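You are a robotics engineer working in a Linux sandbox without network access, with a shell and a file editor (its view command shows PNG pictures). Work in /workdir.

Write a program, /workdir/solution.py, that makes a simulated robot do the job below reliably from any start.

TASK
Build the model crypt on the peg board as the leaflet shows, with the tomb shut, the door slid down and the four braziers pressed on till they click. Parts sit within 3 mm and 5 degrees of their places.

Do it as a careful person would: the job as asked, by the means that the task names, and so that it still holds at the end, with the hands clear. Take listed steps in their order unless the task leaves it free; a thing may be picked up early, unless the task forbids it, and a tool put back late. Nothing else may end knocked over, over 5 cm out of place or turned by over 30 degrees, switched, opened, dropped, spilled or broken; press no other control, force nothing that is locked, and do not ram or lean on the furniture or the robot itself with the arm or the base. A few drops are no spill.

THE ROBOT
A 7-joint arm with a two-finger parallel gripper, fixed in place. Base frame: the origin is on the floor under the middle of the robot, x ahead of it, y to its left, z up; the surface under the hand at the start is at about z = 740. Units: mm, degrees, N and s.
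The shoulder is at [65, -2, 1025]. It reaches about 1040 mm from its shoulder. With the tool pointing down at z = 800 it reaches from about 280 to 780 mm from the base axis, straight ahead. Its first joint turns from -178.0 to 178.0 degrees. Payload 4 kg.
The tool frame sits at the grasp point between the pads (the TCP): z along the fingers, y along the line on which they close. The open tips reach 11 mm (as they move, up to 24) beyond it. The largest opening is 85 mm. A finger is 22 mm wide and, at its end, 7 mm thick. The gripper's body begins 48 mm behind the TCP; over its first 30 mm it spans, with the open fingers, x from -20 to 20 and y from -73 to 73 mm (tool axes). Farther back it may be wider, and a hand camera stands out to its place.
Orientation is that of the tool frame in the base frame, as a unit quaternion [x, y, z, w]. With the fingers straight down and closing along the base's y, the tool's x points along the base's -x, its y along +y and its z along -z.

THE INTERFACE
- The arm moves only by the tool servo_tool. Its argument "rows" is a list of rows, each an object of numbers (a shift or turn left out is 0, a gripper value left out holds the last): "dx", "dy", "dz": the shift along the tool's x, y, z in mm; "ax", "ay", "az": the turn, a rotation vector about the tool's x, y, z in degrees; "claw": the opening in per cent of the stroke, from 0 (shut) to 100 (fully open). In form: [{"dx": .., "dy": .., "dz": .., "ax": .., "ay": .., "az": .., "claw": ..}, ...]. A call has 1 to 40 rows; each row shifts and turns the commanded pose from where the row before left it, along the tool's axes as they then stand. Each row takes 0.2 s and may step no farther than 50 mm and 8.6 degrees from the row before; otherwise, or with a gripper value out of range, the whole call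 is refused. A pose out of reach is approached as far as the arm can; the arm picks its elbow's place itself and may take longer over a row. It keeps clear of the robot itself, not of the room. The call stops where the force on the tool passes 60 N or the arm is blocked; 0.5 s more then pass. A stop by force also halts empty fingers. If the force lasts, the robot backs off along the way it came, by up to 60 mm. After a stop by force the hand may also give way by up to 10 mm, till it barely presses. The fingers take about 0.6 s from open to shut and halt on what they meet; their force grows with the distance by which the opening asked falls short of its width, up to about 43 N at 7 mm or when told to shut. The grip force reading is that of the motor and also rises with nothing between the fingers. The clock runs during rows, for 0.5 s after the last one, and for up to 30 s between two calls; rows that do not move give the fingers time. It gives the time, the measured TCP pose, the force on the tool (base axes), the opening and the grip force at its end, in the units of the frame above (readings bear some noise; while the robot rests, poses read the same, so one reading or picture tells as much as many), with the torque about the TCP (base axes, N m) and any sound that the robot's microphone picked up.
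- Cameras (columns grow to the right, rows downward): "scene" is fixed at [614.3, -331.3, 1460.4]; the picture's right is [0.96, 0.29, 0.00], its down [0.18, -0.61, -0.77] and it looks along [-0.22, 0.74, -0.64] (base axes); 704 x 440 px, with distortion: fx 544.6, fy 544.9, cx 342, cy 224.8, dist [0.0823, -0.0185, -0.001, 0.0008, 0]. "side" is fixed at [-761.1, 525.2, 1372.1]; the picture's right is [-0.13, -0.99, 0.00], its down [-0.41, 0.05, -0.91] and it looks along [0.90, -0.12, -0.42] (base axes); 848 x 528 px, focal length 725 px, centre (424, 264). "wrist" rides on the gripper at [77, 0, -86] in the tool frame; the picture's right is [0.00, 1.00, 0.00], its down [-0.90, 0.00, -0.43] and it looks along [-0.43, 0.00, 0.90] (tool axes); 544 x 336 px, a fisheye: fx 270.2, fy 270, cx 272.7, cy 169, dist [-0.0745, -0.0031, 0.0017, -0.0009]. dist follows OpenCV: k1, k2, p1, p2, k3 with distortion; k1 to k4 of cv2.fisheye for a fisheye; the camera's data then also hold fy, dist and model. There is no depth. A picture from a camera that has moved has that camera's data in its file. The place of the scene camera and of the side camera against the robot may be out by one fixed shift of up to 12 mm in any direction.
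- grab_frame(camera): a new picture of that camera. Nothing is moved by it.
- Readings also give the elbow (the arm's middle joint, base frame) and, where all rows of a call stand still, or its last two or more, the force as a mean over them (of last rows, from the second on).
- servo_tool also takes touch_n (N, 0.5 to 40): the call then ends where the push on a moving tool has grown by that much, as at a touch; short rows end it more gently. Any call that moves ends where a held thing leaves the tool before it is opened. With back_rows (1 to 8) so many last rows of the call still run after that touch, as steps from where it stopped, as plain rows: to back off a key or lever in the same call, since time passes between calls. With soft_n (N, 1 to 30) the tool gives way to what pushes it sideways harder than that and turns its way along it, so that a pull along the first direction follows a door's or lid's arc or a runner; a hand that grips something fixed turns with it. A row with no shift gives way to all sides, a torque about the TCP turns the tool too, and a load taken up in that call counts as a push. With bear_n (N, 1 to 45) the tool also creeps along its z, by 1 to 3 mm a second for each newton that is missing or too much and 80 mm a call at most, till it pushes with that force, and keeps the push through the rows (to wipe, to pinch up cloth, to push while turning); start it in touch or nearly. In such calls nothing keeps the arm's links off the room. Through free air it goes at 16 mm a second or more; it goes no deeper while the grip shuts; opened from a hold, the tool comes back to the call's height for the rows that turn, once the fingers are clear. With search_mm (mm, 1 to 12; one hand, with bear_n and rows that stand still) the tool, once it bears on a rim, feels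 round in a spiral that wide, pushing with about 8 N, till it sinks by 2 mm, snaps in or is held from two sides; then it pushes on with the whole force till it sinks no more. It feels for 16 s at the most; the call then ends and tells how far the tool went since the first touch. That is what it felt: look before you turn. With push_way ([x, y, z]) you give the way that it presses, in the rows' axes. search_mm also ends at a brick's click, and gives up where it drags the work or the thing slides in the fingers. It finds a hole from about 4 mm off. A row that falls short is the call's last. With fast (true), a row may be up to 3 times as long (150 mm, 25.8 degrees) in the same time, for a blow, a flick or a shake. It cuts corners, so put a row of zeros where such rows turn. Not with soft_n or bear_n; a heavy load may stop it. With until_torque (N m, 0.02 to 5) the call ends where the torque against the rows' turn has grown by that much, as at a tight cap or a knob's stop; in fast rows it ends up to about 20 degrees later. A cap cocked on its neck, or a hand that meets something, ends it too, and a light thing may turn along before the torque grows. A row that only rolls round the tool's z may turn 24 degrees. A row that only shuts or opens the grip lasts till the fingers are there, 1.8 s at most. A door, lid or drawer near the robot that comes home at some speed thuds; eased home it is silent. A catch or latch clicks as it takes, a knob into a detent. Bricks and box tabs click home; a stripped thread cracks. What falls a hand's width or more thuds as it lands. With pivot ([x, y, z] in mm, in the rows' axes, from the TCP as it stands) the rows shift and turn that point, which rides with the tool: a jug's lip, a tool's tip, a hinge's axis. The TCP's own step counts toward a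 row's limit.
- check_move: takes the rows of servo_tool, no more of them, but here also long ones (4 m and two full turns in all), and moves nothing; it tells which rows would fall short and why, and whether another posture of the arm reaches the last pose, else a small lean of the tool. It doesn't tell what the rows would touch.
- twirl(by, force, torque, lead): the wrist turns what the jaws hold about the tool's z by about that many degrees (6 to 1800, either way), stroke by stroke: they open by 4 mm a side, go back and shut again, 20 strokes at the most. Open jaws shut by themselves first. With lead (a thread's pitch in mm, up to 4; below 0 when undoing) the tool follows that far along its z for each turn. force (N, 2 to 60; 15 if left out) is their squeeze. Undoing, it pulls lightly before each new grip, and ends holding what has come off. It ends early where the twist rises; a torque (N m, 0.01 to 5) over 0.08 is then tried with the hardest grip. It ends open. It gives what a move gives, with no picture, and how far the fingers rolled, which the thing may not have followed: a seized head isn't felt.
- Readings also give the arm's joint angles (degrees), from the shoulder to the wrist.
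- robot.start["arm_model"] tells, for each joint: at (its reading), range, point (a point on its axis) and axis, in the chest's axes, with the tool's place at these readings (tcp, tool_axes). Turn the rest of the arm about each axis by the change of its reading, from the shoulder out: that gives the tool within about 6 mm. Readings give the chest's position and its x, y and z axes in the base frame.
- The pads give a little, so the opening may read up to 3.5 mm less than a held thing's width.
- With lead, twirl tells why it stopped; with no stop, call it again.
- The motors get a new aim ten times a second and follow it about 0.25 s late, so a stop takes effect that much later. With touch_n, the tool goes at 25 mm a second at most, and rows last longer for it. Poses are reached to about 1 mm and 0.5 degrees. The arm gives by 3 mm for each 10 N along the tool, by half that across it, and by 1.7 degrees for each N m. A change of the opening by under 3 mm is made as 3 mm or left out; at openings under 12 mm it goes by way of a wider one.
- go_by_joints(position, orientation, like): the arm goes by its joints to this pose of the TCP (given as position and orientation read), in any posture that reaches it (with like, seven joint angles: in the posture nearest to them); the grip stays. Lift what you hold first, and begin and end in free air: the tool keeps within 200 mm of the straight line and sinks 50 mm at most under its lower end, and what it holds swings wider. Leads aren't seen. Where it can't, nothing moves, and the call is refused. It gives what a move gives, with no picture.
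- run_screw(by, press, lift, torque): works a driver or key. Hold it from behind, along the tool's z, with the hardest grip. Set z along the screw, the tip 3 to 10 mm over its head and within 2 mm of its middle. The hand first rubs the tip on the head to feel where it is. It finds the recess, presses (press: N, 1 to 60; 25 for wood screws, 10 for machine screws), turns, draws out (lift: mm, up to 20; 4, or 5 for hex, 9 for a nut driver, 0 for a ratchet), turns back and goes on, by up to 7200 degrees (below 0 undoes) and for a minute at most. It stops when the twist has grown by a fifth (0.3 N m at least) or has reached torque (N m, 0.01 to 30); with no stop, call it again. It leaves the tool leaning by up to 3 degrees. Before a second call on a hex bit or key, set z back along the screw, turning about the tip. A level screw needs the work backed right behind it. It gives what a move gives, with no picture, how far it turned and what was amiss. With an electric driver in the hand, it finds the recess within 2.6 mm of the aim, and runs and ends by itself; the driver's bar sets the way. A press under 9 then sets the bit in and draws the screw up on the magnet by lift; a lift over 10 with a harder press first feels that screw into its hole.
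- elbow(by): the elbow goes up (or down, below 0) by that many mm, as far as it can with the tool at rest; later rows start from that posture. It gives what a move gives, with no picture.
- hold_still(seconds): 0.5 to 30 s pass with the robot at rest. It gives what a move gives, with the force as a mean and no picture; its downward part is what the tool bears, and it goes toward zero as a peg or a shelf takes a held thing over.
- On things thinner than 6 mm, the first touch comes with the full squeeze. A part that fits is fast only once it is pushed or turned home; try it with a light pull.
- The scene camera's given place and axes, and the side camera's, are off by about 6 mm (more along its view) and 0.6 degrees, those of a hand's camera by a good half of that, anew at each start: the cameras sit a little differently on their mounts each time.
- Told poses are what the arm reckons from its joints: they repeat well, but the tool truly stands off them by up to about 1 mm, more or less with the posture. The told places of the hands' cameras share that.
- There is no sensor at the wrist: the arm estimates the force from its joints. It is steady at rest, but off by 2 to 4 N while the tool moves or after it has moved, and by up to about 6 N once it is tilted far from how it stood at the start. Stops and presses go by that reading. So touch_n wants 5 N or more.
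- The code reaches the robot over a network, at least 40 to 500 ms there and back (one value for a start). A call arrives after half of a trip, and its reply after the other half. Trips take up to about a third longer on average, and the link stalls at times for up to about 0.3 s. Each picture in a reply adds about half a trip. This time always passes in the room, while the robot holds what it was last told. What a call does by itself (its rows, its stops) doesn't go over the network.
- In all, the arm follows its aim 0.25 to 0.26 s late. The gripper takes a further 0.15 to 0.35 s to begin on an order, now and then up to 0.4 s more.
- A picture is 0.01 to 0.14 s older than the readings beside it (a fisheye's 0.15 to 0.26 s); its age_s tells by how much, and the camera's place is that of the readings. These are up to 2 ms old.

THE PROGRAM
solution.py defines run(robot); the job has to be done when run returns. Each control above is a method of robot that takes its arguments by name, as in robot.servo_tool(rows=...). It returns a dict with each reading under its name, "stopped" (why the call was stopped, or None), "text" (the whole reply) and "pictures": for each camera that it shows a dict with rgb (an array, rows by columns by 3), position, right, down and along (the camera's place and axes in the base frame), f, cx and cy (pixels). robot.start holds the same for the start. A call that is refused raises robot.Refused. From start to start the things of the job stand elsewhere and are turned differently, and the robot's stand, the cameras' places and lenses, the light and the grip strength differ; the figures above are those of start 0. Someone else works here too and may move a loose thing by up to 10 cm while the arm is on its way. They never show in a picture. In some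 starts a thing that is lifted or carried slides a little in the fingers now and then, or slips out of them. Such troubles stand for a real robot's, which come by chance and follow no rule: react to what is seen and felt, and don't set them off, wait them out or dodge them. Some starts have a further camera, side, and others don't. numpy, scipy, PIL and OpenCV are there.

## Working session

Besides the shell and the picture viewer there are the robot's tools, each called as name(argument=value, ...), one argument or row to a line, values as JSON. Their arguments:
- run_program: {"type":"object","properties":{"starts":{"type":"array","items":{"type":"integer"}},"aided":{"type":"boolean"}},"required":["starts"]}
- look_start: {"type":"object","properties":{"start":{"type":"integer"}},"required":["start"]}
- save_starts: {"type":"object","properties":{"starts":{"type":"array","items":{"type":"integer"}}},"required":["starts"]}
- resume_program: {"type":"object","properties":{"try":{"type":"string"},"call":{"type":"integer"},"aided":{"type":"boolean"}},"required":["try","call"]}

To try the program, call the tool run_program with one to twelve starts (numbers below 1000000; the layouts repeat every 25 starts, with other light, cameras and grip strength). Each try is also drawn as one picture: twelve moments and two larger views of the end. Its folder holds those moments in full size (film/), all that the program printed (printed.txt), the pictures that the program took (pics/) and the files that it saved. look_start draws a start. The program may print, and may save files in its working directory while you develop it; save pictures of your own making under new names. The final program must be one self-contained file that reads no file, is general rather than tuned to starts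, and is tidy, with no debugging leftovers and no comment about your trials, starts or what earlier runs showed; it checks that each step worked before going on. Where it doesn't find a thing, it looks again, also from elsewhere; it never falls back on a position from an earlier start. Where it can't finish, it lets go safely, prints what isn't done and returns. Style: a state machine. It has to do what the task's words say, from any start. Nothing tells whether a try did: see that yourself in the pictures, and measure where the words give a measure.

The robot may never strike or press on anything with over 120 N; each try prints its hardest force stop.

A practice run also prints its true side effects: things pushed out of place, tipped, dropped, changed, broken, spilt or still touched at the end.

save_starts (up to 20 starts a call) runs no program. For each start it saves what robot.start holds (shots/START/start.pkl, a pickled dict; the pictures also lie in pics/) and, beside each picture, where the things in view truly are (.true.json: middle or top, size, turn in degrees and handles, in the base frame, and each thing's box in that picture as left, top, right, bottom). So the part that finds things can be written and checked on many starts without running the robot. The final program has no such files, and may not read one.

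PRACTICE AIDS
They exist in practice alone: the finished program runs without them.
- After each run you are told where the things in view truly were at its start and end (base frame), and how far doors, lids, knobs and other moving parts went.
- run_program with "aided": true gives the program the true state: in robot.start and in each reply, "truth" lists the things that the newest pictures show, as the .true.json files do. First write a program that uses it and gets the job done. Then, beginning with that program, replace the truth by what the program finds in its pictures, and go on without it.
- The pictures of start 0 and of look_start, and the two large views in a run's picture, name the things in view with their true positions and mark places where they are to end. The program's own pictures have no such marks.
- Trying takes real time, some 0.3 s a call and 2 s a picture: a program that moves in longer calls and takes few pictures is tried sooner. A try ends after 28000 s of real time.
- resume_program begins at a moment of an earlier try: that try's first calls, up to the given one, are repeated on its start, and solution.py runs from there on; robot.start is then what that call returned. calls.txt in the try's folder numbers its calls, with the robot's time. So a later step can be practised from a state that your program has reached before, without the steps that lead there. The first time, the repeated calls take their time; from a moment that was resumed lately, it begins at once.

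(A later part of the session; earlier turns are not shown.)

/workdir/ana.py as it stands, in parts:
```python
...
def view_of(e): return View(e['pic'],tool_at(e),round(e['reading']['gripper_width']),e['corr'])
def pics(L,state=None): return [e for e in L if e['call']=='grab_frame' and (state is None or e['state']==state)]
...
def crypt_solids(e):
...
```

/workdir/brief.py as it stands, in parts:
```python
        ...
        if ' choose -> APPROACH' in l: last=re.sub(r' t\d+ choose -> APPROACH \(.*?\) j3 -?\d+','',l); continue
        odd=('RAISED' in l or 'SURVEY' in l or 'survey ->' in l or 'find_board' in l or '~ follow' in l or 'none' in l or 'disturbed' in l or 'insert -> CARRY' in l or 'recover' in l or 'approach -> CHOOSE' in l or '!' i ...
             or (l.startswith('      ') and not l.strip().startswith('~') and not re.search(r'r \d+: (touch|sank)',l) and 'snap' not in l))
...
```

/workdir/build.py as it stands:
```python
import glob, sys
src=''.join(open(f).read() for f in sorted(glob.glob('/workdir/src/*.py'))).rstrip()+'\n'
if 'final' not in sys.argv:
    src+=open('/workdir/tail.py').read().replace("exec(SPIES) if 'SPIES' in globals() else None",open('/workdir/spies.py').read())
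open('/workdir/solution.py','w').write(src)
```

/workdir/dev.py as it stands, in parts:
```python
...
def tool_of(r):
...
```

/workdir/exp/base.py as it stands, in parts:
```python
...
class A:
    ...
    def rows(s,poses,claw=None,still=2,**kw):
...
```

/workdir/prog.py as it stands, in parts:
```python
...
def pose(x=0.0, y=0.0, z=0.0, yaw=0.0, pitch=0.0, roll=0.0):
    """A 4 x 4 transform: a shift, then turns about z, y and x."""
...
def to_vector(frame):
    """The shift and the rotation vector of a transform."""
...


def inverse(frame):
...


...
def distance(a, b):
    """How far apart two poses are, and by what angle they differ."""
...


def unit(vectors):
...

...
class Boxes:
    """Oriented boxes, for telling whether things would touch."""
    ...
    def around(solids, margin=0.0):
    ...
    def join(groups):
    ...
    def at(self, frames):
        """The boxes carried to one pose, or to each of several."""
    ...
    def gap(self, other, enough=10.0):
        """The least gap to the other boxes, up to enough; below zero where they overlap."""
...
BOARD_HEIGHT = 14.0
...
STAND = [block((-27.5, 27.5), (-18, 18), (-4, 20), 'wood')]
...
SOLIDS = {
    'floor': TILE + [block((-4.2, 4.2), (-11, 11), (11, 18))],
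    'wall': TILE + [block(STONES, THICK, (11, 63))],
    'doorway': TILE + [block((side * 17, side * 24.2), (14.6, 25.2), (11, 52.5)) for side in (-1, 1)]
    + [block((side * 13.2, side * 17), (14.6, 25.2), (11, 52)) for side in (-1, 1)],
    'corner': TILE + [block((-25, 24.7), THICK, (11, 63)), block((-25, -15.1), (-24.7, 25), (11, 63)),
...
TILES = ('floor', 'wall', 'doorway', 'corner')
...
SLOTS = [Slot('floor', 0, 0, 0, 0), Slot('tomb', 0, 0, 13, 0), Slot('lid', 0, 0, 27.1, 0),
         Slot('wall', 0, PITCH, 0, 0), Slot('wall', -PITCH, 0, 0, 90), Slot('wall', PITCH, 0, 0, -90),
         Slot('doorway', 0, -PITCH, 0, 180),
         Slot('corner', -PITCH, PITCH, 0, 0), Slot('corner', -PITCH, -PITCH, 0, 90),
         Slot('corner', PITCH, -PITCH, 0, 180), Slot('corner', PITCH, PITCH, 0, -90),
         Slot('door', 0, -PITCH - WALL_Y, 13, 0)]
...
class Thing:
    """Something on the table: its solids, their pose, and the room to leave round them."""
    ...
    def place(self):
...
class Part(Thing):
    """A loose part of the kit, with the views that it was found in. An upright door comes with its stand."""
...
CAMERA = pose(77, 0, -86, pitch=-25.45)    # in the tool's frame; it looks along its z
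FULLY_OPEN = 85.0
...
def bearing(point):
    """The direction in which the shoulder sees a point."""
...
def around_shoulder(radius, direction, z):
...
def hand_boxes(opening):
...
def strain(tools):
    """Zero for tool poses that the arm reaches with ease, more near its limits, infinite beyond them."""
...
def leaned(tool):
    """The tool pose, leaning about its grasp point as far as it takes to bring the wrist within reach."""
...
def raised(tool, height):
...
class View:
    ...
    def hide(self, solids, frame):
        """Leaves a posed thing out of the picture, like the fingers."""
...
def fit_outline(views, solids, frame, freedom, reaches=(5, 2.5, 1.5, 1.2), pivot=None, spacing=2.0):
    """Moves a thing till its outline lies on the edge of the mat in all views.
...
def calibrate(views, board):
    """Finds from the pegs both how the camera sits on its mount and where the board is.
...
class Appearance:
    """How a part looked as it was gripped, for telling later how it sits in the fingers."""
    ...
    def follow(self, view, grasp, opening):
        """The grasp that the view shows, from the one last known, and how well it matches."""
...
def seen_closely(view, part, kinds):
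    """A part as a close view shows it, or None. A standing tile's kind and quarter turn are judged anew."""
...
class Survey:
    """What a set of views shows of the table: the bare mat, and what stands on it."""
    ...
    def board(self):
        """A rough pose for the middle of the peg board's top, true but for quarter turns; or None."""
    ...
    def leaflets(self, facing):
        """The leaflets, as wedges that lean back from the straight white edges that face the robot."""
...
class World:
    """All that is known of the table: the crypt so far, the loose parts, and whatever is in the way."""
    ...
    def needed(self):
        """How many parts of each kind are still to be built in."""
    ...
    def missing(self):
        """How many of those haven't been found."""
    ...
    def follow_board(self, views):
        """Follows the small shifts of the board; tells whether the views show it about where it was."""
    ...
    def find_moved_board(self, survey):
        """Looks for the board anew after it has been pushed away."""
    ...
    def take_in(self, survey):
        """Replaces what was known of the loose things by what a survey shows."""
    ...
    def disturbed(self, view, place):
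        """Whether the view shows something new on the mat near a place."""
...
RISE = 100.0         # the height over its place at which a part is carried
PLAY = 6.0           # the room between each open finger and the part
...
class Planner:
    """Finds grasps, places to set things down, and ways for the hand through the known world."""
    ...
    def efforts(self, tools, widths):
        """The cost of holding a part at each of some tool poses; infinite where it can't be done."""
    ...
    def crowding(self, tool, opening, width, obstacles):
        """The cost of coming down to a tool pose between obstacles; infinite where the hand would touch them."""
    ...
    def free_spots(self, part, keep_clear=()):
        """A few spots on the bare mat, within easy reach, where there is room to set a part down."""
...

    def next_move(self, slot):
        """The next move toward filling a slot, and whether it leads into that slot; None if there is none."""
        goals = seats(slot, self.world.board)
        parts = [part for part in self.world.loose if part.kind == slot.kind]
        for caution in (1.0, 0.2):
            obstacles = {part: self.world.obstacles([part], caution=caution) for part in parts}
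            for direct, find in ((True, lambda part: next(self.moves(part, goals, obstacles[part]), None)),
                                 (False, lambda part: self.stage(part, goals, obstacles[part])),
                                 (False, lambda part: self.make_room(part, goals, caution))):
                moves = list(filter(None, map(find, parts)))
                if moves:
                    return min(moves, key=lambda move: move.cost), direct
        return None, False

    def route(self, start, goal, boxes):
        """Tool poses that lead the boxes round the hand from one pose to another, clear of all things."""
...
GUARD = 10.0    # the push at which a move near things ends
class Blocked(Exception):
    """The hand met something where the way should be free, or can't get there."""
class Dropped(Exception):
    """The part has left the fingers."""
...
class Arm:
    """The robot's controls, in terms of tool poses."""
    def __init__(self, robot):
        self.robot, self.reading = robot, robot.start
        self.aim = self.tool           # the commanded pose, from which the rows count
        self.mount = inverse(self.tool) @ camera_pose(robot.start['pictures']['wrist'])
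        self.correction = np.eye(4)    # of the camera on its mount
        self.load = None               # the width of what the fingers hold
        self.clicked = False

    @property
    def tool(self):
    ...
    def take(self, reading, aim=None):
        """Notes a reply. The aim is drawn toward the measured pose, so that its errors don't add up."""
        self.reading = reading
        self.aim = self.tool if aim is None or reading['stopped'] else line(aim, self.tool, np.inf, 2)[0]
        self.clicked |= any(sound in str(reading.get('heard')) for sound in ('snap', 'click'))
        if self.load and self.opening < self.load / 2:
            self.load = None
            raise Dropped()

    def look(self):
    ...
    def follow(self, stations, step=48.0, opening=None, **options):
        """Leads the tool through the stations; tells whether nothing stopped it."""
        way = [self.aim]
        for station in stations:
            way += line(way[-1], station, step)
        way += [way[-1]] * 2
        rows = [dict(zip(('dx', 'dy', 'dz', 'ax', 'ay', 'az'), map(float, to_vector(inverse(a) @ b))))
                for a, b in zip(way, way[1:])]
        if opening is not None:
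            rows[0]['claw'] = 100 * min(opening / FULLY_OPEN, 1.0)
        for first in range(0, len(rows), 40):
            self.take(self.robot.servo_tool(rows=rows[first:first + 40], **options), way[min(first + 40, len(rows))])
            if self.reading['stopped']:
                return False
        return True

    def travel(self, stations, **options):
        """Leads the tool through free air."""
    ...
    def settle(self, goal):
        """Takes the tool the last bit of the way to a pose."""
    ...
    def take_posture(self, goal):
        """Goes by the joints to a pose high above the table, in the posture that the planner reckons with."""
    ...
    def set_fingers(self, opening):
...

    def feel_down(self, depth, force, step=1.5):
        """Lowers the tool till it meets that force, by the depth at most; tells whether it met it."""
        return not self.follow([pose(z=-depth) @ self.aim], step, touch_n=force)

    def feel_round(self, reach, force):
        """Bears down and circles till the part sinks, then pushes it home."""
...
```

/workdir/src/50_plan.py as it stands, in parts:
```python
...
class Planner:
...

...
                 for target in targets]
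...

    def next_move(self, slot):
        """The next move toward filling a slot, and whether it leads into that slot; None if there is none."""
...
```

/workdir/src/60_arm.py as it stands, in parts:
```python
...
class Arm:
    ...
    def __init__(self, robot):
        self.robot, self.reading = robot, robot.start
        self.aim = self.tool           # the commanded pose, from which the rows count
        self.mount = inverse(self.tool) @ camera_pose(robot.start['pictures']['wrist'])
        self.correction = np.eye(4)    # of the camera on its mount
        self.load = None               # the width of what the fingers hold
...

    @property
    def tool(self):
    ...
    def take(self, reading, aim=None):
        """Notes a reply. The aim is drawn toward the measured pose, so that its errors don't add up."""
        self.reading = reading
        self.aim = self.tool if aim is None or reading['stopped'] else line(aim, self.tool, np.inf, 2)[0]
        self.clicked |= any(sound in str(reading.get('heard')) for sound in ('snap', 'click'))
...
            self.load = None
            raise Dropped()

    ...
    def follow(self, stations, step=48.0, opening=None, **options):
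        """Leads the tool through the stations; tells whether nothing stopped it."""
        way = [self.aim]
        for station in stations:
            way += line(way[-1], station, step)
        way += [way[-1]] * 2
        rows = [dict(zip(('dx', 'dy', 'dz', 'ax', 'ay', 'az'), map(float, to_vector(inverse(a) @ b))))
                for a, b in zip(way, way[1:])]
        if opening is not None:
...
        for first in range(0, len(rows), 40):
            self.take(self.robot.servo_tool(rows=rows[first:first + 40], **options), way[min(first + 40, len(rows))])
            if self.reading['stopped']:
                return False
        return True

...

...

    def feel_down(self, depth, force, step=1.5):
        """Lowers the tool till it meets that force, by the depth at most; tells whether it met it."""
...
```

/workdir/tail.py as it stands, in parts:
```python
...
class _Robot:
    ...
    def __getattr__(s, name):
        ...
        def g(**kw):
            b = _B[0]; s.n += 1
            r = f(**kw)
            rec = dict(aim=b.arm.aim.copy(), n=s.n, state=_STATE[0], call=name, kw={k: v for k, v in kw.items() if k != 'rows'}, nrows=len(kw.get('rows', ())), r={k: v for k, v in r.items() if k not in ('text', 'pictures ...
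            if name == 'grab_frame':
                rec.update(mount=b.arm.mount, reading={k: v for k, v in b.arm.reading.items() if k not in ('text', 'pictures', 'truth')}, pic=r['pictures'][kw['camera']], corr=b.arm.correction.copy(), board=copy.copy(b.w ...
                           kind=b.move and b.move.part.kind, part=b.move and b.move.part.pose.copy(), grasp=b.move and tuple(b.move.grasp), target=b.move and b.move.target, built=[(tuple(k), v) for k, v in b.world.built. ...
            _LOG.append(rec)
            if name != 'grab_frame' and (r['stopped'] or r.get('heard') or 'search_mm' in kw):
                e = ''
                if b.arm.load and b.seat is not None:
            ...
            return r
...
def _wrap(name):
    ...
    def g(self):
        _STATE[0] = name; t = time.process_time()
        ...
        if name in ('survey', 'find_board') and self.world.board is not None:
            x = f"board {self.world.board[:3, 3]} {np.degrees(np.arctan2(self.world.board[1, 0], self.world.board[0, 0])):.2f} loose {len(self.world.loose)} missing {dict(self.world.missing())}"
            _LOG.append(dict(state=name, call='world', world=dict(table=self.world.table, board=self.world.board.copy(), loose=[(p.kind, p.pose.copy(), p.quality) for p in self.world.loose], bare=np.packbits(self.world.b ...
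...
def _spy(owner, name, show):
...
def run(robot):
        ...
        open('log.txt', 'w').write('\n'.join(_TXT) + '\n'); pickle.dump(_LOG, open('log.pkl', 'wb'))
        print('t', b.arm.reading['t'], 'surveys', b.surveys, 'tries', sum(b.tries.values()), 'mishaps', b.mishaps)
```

View /workdir/v/a.png

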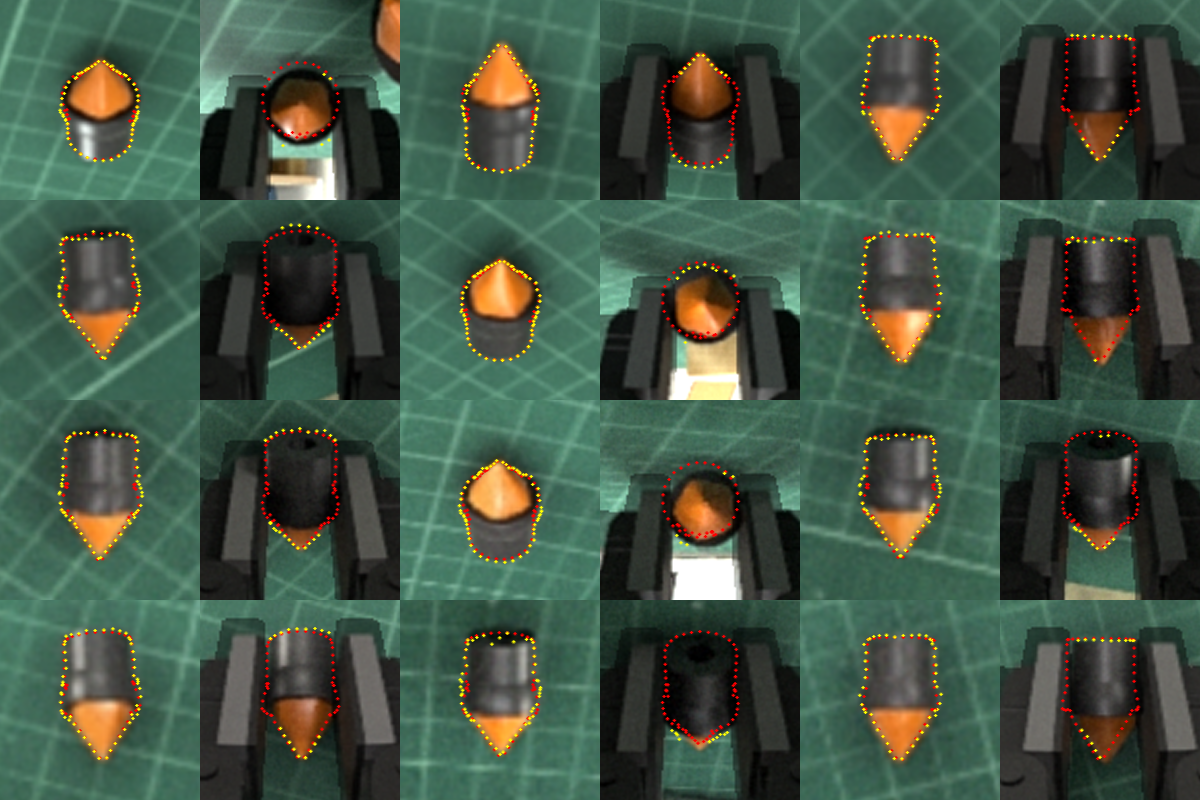

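```bash
cd /workdir && python - <<'E'
def sub(p,a,b):
    s=open(p).read(); assert s.count(a)==1,(p,a,s.count(a)); open(p,'w').write(s.replace(a,b))
p='/workdir/src/60_arm.py'
sub(p,'''        if self.load and self.opening < self.load / 2:
''','''        if self.load and (self.opening < self.load / 2 or 'left the tool' in str(reading['stopped'])):
''')
sub(p,'''    def feel_down(self''','''    def pinches_something(self):
        """Lets the fingers come to rest; tells whether they squeeze anything."""
        self.follow([])
        return self.shut and self.opening > 3

    def feel_down(self''')
sub(p,'''        self.clicked = False

''','''        self.shut = self.clicked = False

''')
sub(p,'''            rows[0]['claw'] = 100 * min(opening / FULLY_OPEN, 1.0)
''','''            rows[0]['claw'], self.shut = 100 * min(opening / FULLY_OPEN, 1.0), opening == 0
''')
p='/workdir/src/50_plan.py'
sub(p,'''    def next_move(self, slot):''','''    def parking(self, part, grasp):
        """A pose in which a held part can be left as it lay before: on the open mat, or else where it came from."""
        lying, obstacles = pose(*-part.place[:2]) @ part.pose, self.world.obstacles()
        spots = [] if part.in_stand else self.free_spots(part)
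        targets = [pose(x, y, yaw=yaw) @ lying for x, y in spots for yaw in range(0, 360, 30)]
        costs = [self.efforts(np.array([target @ grasp.pose]), np.array([grasp.width]))[0]
                 + self.crowding(target @ grasp.pose, grasp.width + 2 * PLAY, grasp.width, obstacles)
                 for target in targets]
        return targets[np.argmin(costs)] if np.isfinite(costs).any() else part.pose

    def next_move(self, slot):''')
E
cat > src/70_job.py <<'E'
# ---------------------------------------------------------------- the job

TABLE = 740.0
# The camera's stations for a survey: its distance from the shoulder, its outward lean, and its bearings.
SURVEY_RINGS = ((320, 0, (82, 56, 30, 4)), (490, 0, (8, 30, 52, 74)), (665, 8, (82, 61, 40, 19, -2)))
SURVEY_HEIGHT = 415.0
ROUND_THE_BOARD = ((0, 30), (70, 10), (120, 0), (0, 0), (-70, 10), (-120, 0))    # the hand's roll and lean
MOST_TRIES = 24      # for one slot; a survey that yields no move counts as several
MOST_MISHAPS = 40
BRAZIER_RIDE = 1.3    # how much higher than its model a lying brazier comes to sit in the fingers

# How a part goes in: the height from which it must go straight down, how far it keeps from its
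# neighbours above that, the height below which it is in, and the push that takes it there.
Fitting = namedtuple('Fitting', 'entry aside home force')
FITTINGS = {'floor': Fitting(9, 0, 2.5, 12), 'wall': Fitting(9, 3, 2.5, 12), 'corner': Fitting(9, 3.5, 2.5, 12),
            'doorway': Fitting(16, 0, 2.5, 15), 'tomb': Fitting(8, 0, 2.2, 10), 'lid': Fitting(7, 0, 1.8, 10),
            'door': Fitting(48, 0, 9, 12), 'brazier': Fitting(11, 0, 4, 12)}

State = enum.Enum('State', 'FIND_BOARD SURVEY CHOOSE APPROACH GRIP CARRY INSERT PRESS RELEASE PUT_ASIDE SET_DOWN '
                           'RECOVER INSPECT FINISH DONE')


def looking(eye, lean):
    """The tool pose that puts the camera at eye, looking down and outward."""
    return pose(*eye, yaw=bearing(eye), pitch=-lean) @ pose(roll=180) @ inverse(CAMERA)


class Builder:
    """The state machine. Each state is a method that does one step and returns the next state."""

    def __init__(self, robot):
        self.arm, self.world = Arm(robot), World(TABLE)
        self.planner = Planner(self.world)
        self.random = np.random.default_rng(0)
        self.surveys, self.mishaps, self.tries = 0, 0, Counter()
        self.in_doubt = False                       # whether a mishap may have changed things since the last look
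        self.slot = self.move = self.seat = None    # the slot in work, the move for it, its pose on the board
        self.hold = self.appearance = None          # the tool in the frame of the held part, and that part's looks
        self.misses = 0                             # how often the held part has missed its place

    def run(self):
        state = State.FIND_BOARD
        while state is not State.DONE and self.mishaps < MOST_MISHAPS + 3:
            try:
                state = getattr(self, state.name.lower())()
            except (Blocked, Dropped, self.arm.robot.Refused):
                self.mishaps += 1
                state = State.RECOVER if self.mishaps < MOST_MISHAPS else State.FINISH
        left = self.world.needed()
        print('Not in place: ' + ', '.join(f'{count} x {kind}' for kind, count in left.items()) if left
              else 'The crypt is built.')

    # ------------------------------------------------------------ helpers

    def held_pose(self):
        return self.arm.tool @ inverse(self.hold)

    def target(self):
        return self.move.target if self.seat is None else self.world.board @ self.seat

    def is_in(self):
        """Whether the held part is down in its slot."""
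        return self.held_pose()[2, 3] - self.target()[2, 3] < FITTINGS[self.slot.kind].home

    def go_to(self, goal):
        """Takes the hand, and what it holds, to a pose above the things on the table."""
        if self.arm.load:
            load = Boxes.around(SOLIDS[self.move.part.kind]).at(inverse(self.hold))
            boxes, opening = Boxes.join([hand_boxes(self.move.grasp.width), load]), None
        else:
            boxes, opening = hand_boxes(FULLY_OPEN), FULLY_OPEN
        self.arm.travel(self.planner.route(self.arm.tool, goal, boxes), opening=opening)
        if max(distance(self.arm.tool, goal)) > 8:
            raise Blocked()

    def rise_from(self, tool):
        self.arm.travel([raised(tool, height) for height in (4, 12, 25, 45, 70, RISE)])

    def come_down(self, tool, height, opening=None):
        """Lowers the hand with care to some height above a tool pose; tells whether the way was free."""
        stations = [raised(tool, over) for over in (70, 45, 25) if over > height] + [raised(tool, height)]
        return self.arm.follow(stations, step=5, opening=opening, touch_n=GUARD)

    def let_go(self):
        self.arm.set_fingers(self.arm.opening + 2 * PLAY)

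    def look_at_load(self):
        """Takes a picture, and notes from it whether the part has slid in the fingers."""
        view = self.arm.look()
        if self.move.part.kind != 'brazier':
            hold, match = self.appearance.follow(view, self.hold, self.move.grasp.width)
            if match > max(0.55, self.appearance.match(view, view.tool @ inverse(self.hold)) + 0.2):
                self.hold = hold
        return view

    def tour(self):
        """Pictures of the whole table, each time from somewhat other places."""
        views = []
        for radius, lean, bearings in SURVEY_RINGS:
            outward, sideways = self.random.uniform(-1, 1, 2) * (25, 8) * bool(self.surveys)
            for direction in bearings:
                eye = around_shoulder(radius + outward, direction + sideways, self.world.table + SURVEY_HEIGHT)
                goal = leaned(looking(eye, lean))
                if not views and not self.surveys:
                    self.arm.take_posture(goal)
                self.go_to(goal)
                views.append(self.arm.look())
        self.surveys += 1
        return views

    def circle(self, board):
        """Close pictures of the board from all sides."""
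        views, obstacles = [], self.world.obstacles()
        for roll, lean in ROUND_THE_BOARD:
            for back in range(0, 200, 15):
                goal = leaned(pose(*board[:3, 3], yaw=bearing(board[:3, 3]), pitch=-lean)
                              @ pose(-back / 2, yaw=roll, roll=180) @ pose(35, 0, -145 - back))
                if np.isfinite(strain(goal)) and hand_boxes(FULLY_OPEN).at(goal).gap(obstacles, 20) > 15:
                    self.go_to(goal)
                    views.append(self.arm.look())
                    break
        return views

    # ------------------------------------------------------------ states

    def find_board(self):
        """Finds the peg board, calibrates the camera on its pegs, and makes a first survey."""
        if self.surveys > 4:
            return State.FINISH
        views = self.tour()
        survey = Survey(views, self.world.table)
        rough = survey.board()
        if rough is None:
            return State.FIND_BOARD
        self.world.leaflets = survey.leaflets(bearing(rough[:3, 3]))
        views += self.circle(rough)
        found = calibrate(views, rough)
        if found is None:
            return State.FIND_BOARD
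        self.arm.correction, self.world.board = found
        self.world.table = self.world.board[2, 3] - BOARD_HEIGHT
        self.world.take_in(Survey(views, self.world.table))
        return State.CHOOSE

    def survey(self):
        """Looks at the whole table anew."""
        survey = Survey(self.tour(), self.world.table)
        if self.in_doubt:
            self.world.find_moved_board(survey)
        self.world.take_in(survey)
        return State.CHOOSE

    def choose(self):
        """Plans the next move for the first slot that is still empty."""
        self.slot = next((slot for slot in SLOTS if slot not in self.world.built), None)
        self.tries[self.slot] += 1
        if self.tries[self.slot] > MOST_TRIES:
            return State.FINISH
        if self.slot is None or self.in_doubt:
            return State.INSPECT
        self.move, direct = self.planner.next_move(self.slot)
        if self.move is None:
            self.tries[self.slot] += MOST_TRIES // 4
            return State.SURVEY
        self.seat = inverse(self.world.board) @ self.move.target if direct else None
        return State.APPROACH

    def approach(self):
        """Goes over the part and makes sure of what it is and of where it lies now."""
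        part, loose = self.move.part, self.world.loose
        self.go_to(raised(part.pose @ self.move.grasp.entry, RISE))
        view = self.arm.look()
        seen = seen_closely(view, part, self.world.needed())
        if seen is None:
            return State.SURVEY
        loose[loose.index(part)] = seen
        if self.world.disturbed(view, seen.place):
            return State.SURVEY
        self.move = self.move._replace(part=seen)
        shift, turn = distance(part.pose, seen.pose)
        return State.GRIP if seen.kind == part.kind and shift < 5 and turn < 10 else State.CHOOSE

    def grip(self):
        """Pinches the part, notes how it sits in the fingers, and lifts it."""
        part, grasp = self.move.part, self.move.grasp
        tool = part.pose @ grasp.entry
        if not self.come_down(tool, 0, grasp.opening):
            raise Blocked()
        self.arm.settle(tool)
        if not self.arm.grip(grasp.width):
            self.arm.set_fingers(grasp.opening)
            self.rise_from(tool)
            return State.SURVEY
        self.world.loose.remove(part)
        if part.in_stand:
            self.world.clutter.append(Thing(STAND, part.pose, part.margin))
        view = self.arm.look()
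        off = to_vector(inverse(tool) @ view.tool)
        ride = BRAZIER_RIDE * np.hypot(*part.pose[2, :2]) if part.kind == 'brazier' else 0
        self.hold = pose(*-ride * part.pose[2, :3]) @ grasp.pose @ pose(off[0], 0, off[2], pitch=off[4])
        self.appearance = Appearance(view, SOLIDS[part.kind], view.tool @ inverse(self.hold))
        self.misses = 0
        self.rise_from(tool)
        return State.CARRY

    def carry(self):
        """Takes the part over its place, and checks there both the part and the place."""
        self.go_to(raised(self.target() @ self.hold, RISE))
        view = self.look_at_load()
        if self.seat is None:
            return State.SET_DOWN
        view.hide(SOLIDS[self.slot.kind], self.held_pose())
        if self.slot.kind == 'brazier' or self.world.follow_board([view]) or self.tries[self.slot] > 3:
            return State.INSERT
        return State.PUT_ASIDE

    def insert(self):
        """Lowers the part into its slot by feel."""
        arm, slot, fitting = self.arm, self.slot, FITTINGS[self.slot.kind]
        aside = self.world.board @ pose(*np.sign([slot.x, slot.y]) * fitting.aside) @ self.seat
        arm.clicked = False
        if self.come_down(aside @ self.hold, fitting.entry):
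            arm.settle(pose(z=fitting.entry) @ self.target() @ self.hold)
            arm.feel_down(fitting.entry + 8, 7)
        if self.held_pose()[2, 3] < self.target()[2, 3] + fitting.entry + 6:
            if not self.is_in() and slot.kind != 'door':
                self.look_at_load()
            if not self.is_in():
                arm.feel_round(4 + 2 * self.misses, fitting.force)
            if self.is_in() or arm.clicked and slot.kind == 'brazier':
                return State.PRESS
        self.misses += 1
        self.rise_from(self.target() @ self.hold)
        return State.CARRY if self.misses < 2 else State.PUT_ASIDE

    def press(self):
        """Pushes the door right down and a brazier on till it clicks, with a fresh, square grip if need be."""
        arm, grasp = self.arm, self.move.grasp
        if self.slot.kind == 'door':
            arm.feel_down(14, FITTINGS['door'].force)
        if self.slot.kind != 'brazier':
            return State.RELEASE
        for fresh_grip, force in ((False, 20), (True, 22), (True, 30)):
            if fresh_grip and not arm.clicked:
                self.let_go()
                arm.settle(pose(z=2) @ self.target() @ grasp.pose)
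                if not arm.grip(grasp.width):
                    raise Dropped()
                self.hold = grasp.pose
            if not arm.clicked:
                arm.feel_down(0.8 * force, force)
        if arm.clicked:
            return State.RELEASE
        self.rise_from(self.target() @ self.hold)
        return State.PUT_ASIDE

    def release(self):
        """Lets go of the part in its slot, and takes it out again if it doesn't stay put."""
        arm, held = self.arm, self.held_pose()
        before = Appearance(arm.look(), SOLIDS[self.slot.kind], held)
        self.let_go()
        view = arm.look()
        stayed = self.slot.kind == 'brazier' or max(before.match(view, held), before.match(view, self.target())) > 0.35
        if not stayed and arm.grip(self.move.grasp.width):
            self.rise_from(arm.aim)
            return State.PUT_ASIDE
        if not stayed:
            raise Dropped()
        self.world.built[self.slot] = self.seat
        self.rise_from(arm.aim)
        return State.CHOOSE

    def put_aside(self):
        """Heads for the mat with a part that wouldn't go in, so as to take it afresh."""
        self.move = self.move._replace(target=self.planner.parking(self.move.part, self.move.grasp))
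        self.seat, self.in_doubt = None, True
        return State.CARRY

    def set_down(self):
        """Puts the part down on the mat."""
        if self.come_down(self.move.target @ self.hold, 8):
            self.arm.feel_down(20, 6)
        elif self.held_pose()[2, 3] > self.move.target[2, 3] + 14 and self.misses < 4:
            self.misses += 1
            self.world.clutter.append(Thing(SOLIDS[self.move.part.kind], self.move.target, 10))
            raise Blocked()
        self.let_go()
        self.world.loose.append(Part(self.move.part.kind, self.move.target))
        self.rise_from(self.arm.aim)
        return State.CHOOSE

    def recover(self):
        """Backs away upward after a move that went wrong."""
        self.in_doubt = True
        if not self.arm.load and self.move and self.arm.pinches_something():
            self.arm.load = self.arm.opening
        self.arm.follow([raised(self.arm.tool, 60)], step=10)
        if self.arm.load:
            return State.PUT_ASIDE
        return State.FIND_BOARD if self.world.board is None else State.CHOOSE

    def inspect(self):
        """Looks the crypt over, and strikes off the parts that are no longer in their slots."""
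        views = self.circle(self.world.board)
        if not self.world.follow_board(views):
            self.in_doubt = True
            return State.SURVEY
        self.in_doubt = False
        for slot, presence in self.world.presence(views).items():
            if presence < (0.5 if slot.kind in TILES else 0.15):
                del self.world.built[slot]
        return State.SURVEY if self.world.needed() else State.FINISH

    def finish(self):
        """Leaves the hand empty and clear of the table."""
        if self.arm.load:
            self.arm.feel_down(400, 6, step=5)
            self.let_go()
            self.rise_from(self.arm.aim)
        self.go_to(looking(around_shoulder(400, bearing(self.arm.tool[:3, 3]), self.world.table + SURVEY_HEIGHT), 0))
        return State.DONE


def run(robot):
    Builder(robot).run()
E
cat > spies.py <<'E'
_spy(None, 'seen_closely', lambda o, v, p, k: 'none' if not o else (lambda d: (o.kind != p.kind or d[0] > 3 or d[1] > 6) and f'{p.kind} -> {o.kind} moved {np.round(d, 1)}')(distance(p.pose, o.pose)))
_spy(World, 'disturbed', lambda o, *a: o and 'True')
_spy(World, 'follow_board', lambda o, *a: not o and 'False!')
_spy(World, 'presence', lambda o, *a: ' '.join(f"{s.kind[:2]}{p:.2f}{'!' * int(p < (0.5 if s.kind in TILES else 0.15))}" for s, p in o.items()))
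_spy(Appearance, 'follow', lambda o, s, v, g, w: (lambda m: o[1] - m > 0.2 and f'{m:.2f} -> {o[1]:.2f} {to_vector(inverse(o[0]) @ g).round(1)}')(s.match(v, v.tool @ inverse(g))))
E
python - <<'E'
s=open('/workdir/tail.py').read()
s=s.replace("(_STATE[0] in ('insert',) and 0)","'search_mm' in kw").replace("""'tries', sum(b.tries.values()))""","""'tries', sum(b.tries.values()), 'mishaps', b.mishaps)""").replace("missing {self.world.missing()}","missing {dict(self.world.missing())}")
open('/workdir/tail.py','w').write(s)
E
python build.py && python -c "import solution" && python -m pyflakes prog.py 2>/dev/null | head; python -c "
from dev import *
print(len(open('prog.py').read().splitlines()))"
```

```text
1661
```

```bash
cd /workdir && cat > /tmp/e1.py <<'E'
import sys; sys.path.insert(0,'/workdir')
from ana import *
for run,a,b,n in (('014_start1',120,126,121),('014_start10',101,107,102)):
    L=load(run); p=[e for e in pics(L) if e['n']==n][0]
    G=p['part']@p['grasp'][0] if run[-1]=='1' else pose(z=9)@p['board']@p['seat']@p['hold']
    for e in L:
        if e.get('n') and a<=e['n']<=b and e['call']!='grab_frame':
            r=e['r']; print(e['n'],e['state'],e['nrows'],to_vector(inverse(G)@tool_of(r)).round(1),'aim',to_vector(inverse(G)@e['aim']).round(1),r['contact_force'],np.round(r['joint angles']),r['stopped'])
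o=[]
for run in ['013_start0']+['014_start%d'%s for s in (1,3,4,6,7)]:
    for e in pics(load(run),'carry'):
        if e['seat'] is None: continue
        v=view_of(e); st=unit(v.origin-e['board'][:3,3])[2]
        if e['kind']!='brazier' and st>0.85: continue
        v.hide(SOLIDS[e['kind']],held(e))
        f=fit_outline([v],crypt_solids(e),e['board'],(1.5,1.5,2,0,0,0.5),(4,2,1.2),spacing=4)
        o.append((round(st,2),round(-v.pose[2,2],2),round(f.share,2),round(np.linalg.norm((f.pose-e['board'])[:2,3]),1),round(f.doubt[:2].max(),2),e['kind'][:2]))
for x in sorted(o): print(*x,end=' | ')
E
python /tmp/e1.py
```

```text
120 approach 26 [  -0.1   -0.5 -102.4   -0.1   -0.1    0.1] aim [-583.8  444.2 -276.7   49.9    3.3 -164.8] [2.5, -0.1, 2.4] [ 24.  48.  50.  82. -39.  68. -68.] None
122 grip 26 [-0.1 -3.  -4.4  0.9  0.2  0.7] aim [  -0.1   -0.2 -101.2   -0.    -0.     0. ] [0.9, 1.0, 11.2] [ 22.  56.  46.  87. -46.  56. -64.] None
123 grip 3 [-0.2 -2.5 -4.2  1.   0.2  0.7] aim [-0.4 -1.5 -2.2  0.5  0.1  0.7] [1.7, -0.3, 14.9] [ 23.  56.  46.  88. -46.  55. -64.] None
124 grip 3 [-0.2 -2.7 -3.9  0.7  0.4  0.7] aim [-0.4 -1.3 -2.1  0.5  0.1  0.7] [2.8, -0.5, 16.9] [ 23.  56.  46.  87. -46.  56. -64.] None
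125 grip 3 [-0.3 -2.7 -3.9  0.7  0.   0.7] aim [-0.4 -1.4 -2.   0.3  0.2  0.7] [3.8, -0.6, 17.4] [ 22.  56.  46.  87. -46.  56. -64.] None
126 recover 9 [ -1.1   0.5 -56.   -1.1  -0.2   0.7] aim [-0.5 -1.4 -2.   0.4  0.   0.7] [0.8, 2.8, 3.6] [ 23.  52.  48.  84. -41.  64. -67.] None
101 carry 3 [ -1.2   0.8 -87.2  -0.    0.   -0. ] aim [ -1.5   0.7 -86.8  -0.4   0.1  -0. ] [0.6, 2.2, -2.1] [ 62.  49.  47.  68. -34.  77. -72.] None
103 insert 23 [-0.8 -3.6 -0.9 -0.1  0.1 -0. ] aim [ -0.8   0.4 -89.1  -0.    0.   -0. ] [-1.7, 0.3, 5.5] [ 61.  55.  44.  72. -39.  67. -68.] None
104 insert 3 [-0.4 -2.  -1.3  0.4 -0.1 -0. ] aim [-0.4 -3.3 -0.5 -0.1  0.  -0. ] [0.0, 1.5, 5.5] [ 62.  55.  44.  74. -39.  66. -68.] None
105 insert 3 [-0.4 -1.7 -1.3  0.4 -0.1 -0.1] aim [-0.2 -1.  -0.6  0.2 -0.  -0. ] [0.1, 1.8, 5.3] [ 62.  55.  44.  74. -39.  66. -68.] None
106 insert 3 [-0.2  0.8  3.7  0.1 -0.  -0. ] aim [-0.2 -0.8 -0.6  0.2 -0.  -0. ] [1.4, 2.5, 1.2] [ 62.  55.  44.  74. -39.  66. -68.] None
107 recover 8 [ -0.8   2.1 -54.2  -0.4   0.1  -0. ] aim [-0.1  0.4  1.9  0.1 -0.  -0. ] [0.7, -1.2, -0.6] [ 62.  51.  46.  70. -36.  73. -70.] None
0.6 0.18 0.74 1.2 0.35 br | 0.61 0.17 0.73 2.1 0.35 br | 0.61 0.18 0.73 2.0 0.33 br | 0.67 0.43 0.85 3.2 0.31 br | 0.69 0.19 0.68 0.2 0.44 br | 0.75 0.43 0.67 2.1 0.3 br | 0.78 0.54 0.72 1.4 0.27 br | 0.78 0.55 0.7 0.9 0.27 br | 0.78 0.55 0.73 1.4 0.29 br | 0.92 0.88 0.95 0.6 0.31 br | 0.93 0.93 0.84 0.3 0.25 br | 0.94 0.88 0.81 1.3 0.42 br | 0.94 0.94 0.82 0.6 0.38 br | 0.94 0.97 0.85 1.0 0.22 br | 0.94 0.97 0.94 0.3 0.21 br | 0.94 0.98 0.84 0.9 0.21 br | 0.94 0.98 0.9 0.5 0.21 br | 0.95 0.97 0.8 0.5 0.34 br | 0.95 0.97 0.83 0.3 0.36 br | 0.95 0.97 0.83 0.6 0.34 br | 0.95 0.97 0.86 0.4 0.35 br | 0.97 0.88 0.95 0.9 0.95 br | 0.98 0.17 0.94 0.2 1.15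 br | 0.98 0.18 0.98 0.2 1.26 br | 0.98 0.88 0.0 0.0 1.5 br | 
```

```bash
cd /workdir && python - <<'E'
def sub(p,a,b):
    s=open(p).read(); assert s.count(a)==1,(p,a,s.count(a)); open(p,'w').write(s.replace(a,b))
p='/workdir/src/70_job.py'
sub(p,'''        view.hide(SOLIDS[self.slot.kind], self.held_pose())
        if self.slot.kind == 'brazier' or self.world.follow_board([view]) or self.tries[self.slot] > 3:
            return State.INSERT
        return State.PUT_ASIDE
''','''        view.hide(SOLIDS[self.slot.kind], self.held_pose())
        sees_board = view.tool[2, 2] < -0.94 and self.tries[self.slot] < 5
        return State.PUT_ASIDE if sees_board and not self.world.follow_board([view]) else State.INSERT
''')
sub(p,'''    def look_at_load(self):''','''    def take_hold_again(self):
        """Shuts the fingers on the part that they have just let go of."""
        if not self.arm.grip(self.move.grasp.width):
            self.arm.set_fingers(self.move.grasp.opening)
            raise Dropped()

    def look_at_load(self):''')
sub(p,'''                if not arm.grip(grasp.width):
                    raise Dropped()
                self.hold = grasp.pose
''','''                self.take_hold_again()
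                self.hold = grasp.pose
''')
sub(p,'''        stayed = self.slot.kind == 'brazier' or max(before.match(view, held), before.match(view, self.target())) > 0.35
        if not stayed and arm.grip(self.move.grasp.width):
            self.rise_from(arm.aim)
            return State.PUT_ASIDE
        if not stayed:
            raise Dropped()
''','''        if self.slot.kind != 'brazier' and max(before.match(view, held), before.match(view, self.target())) < 0.35:
            self.take_hold_again()
            self.rise_from(arm.aim)
            return State.PUT_ASIDE
''')
s=open('brief.py').read()
s=s.replace("or 'none' in l or","or '~ seen' in l or '~ presence' in l or 'PUT_ASIDE' in l or 'press -> ' in l and 'RELEASE' not in l or")
open('brief.py','w').write(s)
E
python build.py && python -c "import solution"
```

```text
(no output)
```

run_program(
  starts=[12,13,14,15,16,17,18,19,22,23,24,2],
  aided=true,
)

```text
start 12: the simulator could not run this start; take another

start 13: the simulator could not run this start; take another

start 14: the simulator could not run this start; take another

start 15: the simulator could not run this start; take another

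start 16: the simulator could not run this start; take another

start 17: the program did not end by itself; ended at 58 s after 39 calls; force stops 0; side effects: none; picture: runs/016_start17/film.png
truly, at the start (base frame, mm): peg board middle [627.0, 229.0, 752.0], turned -49.0 degrees; pegged floor tile middle [811.0, 73.0, 749.0], turned 90.0 degrees; crypt wall tile middle [493.0, 352.0, 771.0], turned -54.0 degrees; crypt wall tile middle [463.0, 587.0, 771.0], turned 82.0 degrees; crypt wall tile middle [931.0, 203.0, 771.0], turned -36.0 degrees; grooved doorway tile middle [660.0, -76.0, 766.0], turned -96.0 degrees; crypt corner tile middle [288.0, 347.0, 777.0], turned -113.0 degrees; crypt corner tile middle [676.0, 60.0, 777.0], turned -167.0 degrees; crypt corner tile middle [550.0, 29.0, 777.0], turned 31.0 degrees; crypt corner tile middle [392.0, 508.0, 777.0], turned 23.0 degrees; model tomb middle [320.0, 221.0, 749.0], turned 162.0 degrees; tomb lid middle [445.0, 181.0, 746.0], turned -175.0 degrees; model plank door middle [431.0, 298.0, 769.0], turned -63.0 degrees; model brazier middle [512.0, 499.0, 749.0], turned -178.0 degrees; model brazier middle [552.0, 391.0, 749.0], turned -179.0 degrees; model brazier middle [779.0, 182.0, 749.0], turned 168.0 degrees
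truly, at the end (base frame, mm): peg board middle [627.0, 229.0, 752.0], turned -49.0 degrees; pegged floor tile middle [811.0, 73.0, 749.0], turned 90.0 degrees; crypt wall tile middle [493.0, 352.0, 771.0], turned -54.0 degrees; crypt wall tile middle [463.0, 587.0, 771.0], turned 82.0 degrees; crypt wall tile middle [931.0, 203.0, 771.0], turned -36.0 degrees; grooved doorway tile middle [660.0, -76.0, 766.0], turned -96.0 degrees; crypt corner tile middle [288.0, 347.0, 777.0], turned -113.0 degrees; crypt corner tile middle [676.0, 60.0, 777.0], turned -167.0 degrees; crypt corner tile middle [550.0, 29.0, 777.0], turned 31.0 degrees; crypt corner tile middle [392.0, 508.0, 777.0], turned 23.0 degrees; model tomb middle [320.0, 221.0, 749.0], turned 162.0 degrees; tomb lid middle [445.0, 181.0, 746.0], turned -175.0 degrees; model plank door middle [431.0, 298.0, 769.0], turned -63.0 degrees; model brazier middle [512.0, 499.0, 749.0], turned -178.0 degrees; model brazier middle [552.0, 391.0, 749.0], turned -179.0 degrees; model brazier middle [779.0, 182.0, 749.0], turned 168.0 degrees

start 18: the simulator could not run this start; take another

start 19: the simulator could not run this start; take another

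start 22: the simulator could not run this start; take another

start 23: the simulator could not run this start; take another

start 24: the simulator could not run this start; take another

start 2: the simulator could not run this start; take another
```

```bash
cd /workdir; free -m; ls runs | tail -20; ls runs/016_start17; cat runs/016_start17/printed.txt | tail; tail -5 runs/016_start17/calls.txt; ps aux --sort=-%mem | head -8
```

```text
               total        used        free      shared  buff/cache   available
Mem:            3984         312        3740          13         112        3672
Swap:              0           0           0
014_start10
014_start3
014_start4
014_start6
014_start7
014_start8
014_start9
015_start7
016_start12
016_start13
016_start14
016_start15
016_start16
016_start17
016_start18
016_start19
016_start2
016_start22
016_start23
016_start24
calls.txt
film
film.png
pics
printed.txt
solution.py
35 52.1 s grab_frame
36 55.3 s servo_tool
37 55.3 s grab_frame
38 57.9 s servo_tool
39 57.9 s grab_frame
USER       PID %CPU %MEM    VSZ   RSS TTY      STAT START   TIME COMMAND
root         1  0.3  0.3  66036 13572 ?        S<Ll 09:45   1:15 /process_api --firecracker-init --addr 0.0.0.0:2024 --max-ws-buffer-size 32768 --block-local-connections --log-vsock-port 5002 --control-vsock-port 5001 --listen-vsock-port 2024 --tcp-readiness-only --auth-required
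agent    21349  0.0  0.1   7112  4232 ?        R    15:00   0:00 ps aux --sort=-%mem
agent    21350  0.0  0.0   7696  3268 ?        S    15:00   0:00 head -8
agent    21338  0.0  0.0   5972  3192 ?        S    15:00   0:00 bash /dev/fd/3
agent      445  0.0  0.0   5972  3160 ?        Ss   09:45   0:00 bash /dev/fd/3
agent    21339  0.0  0.0   5712  2704 ?        S    15:00   0:00 bash /dev/fd/3
```

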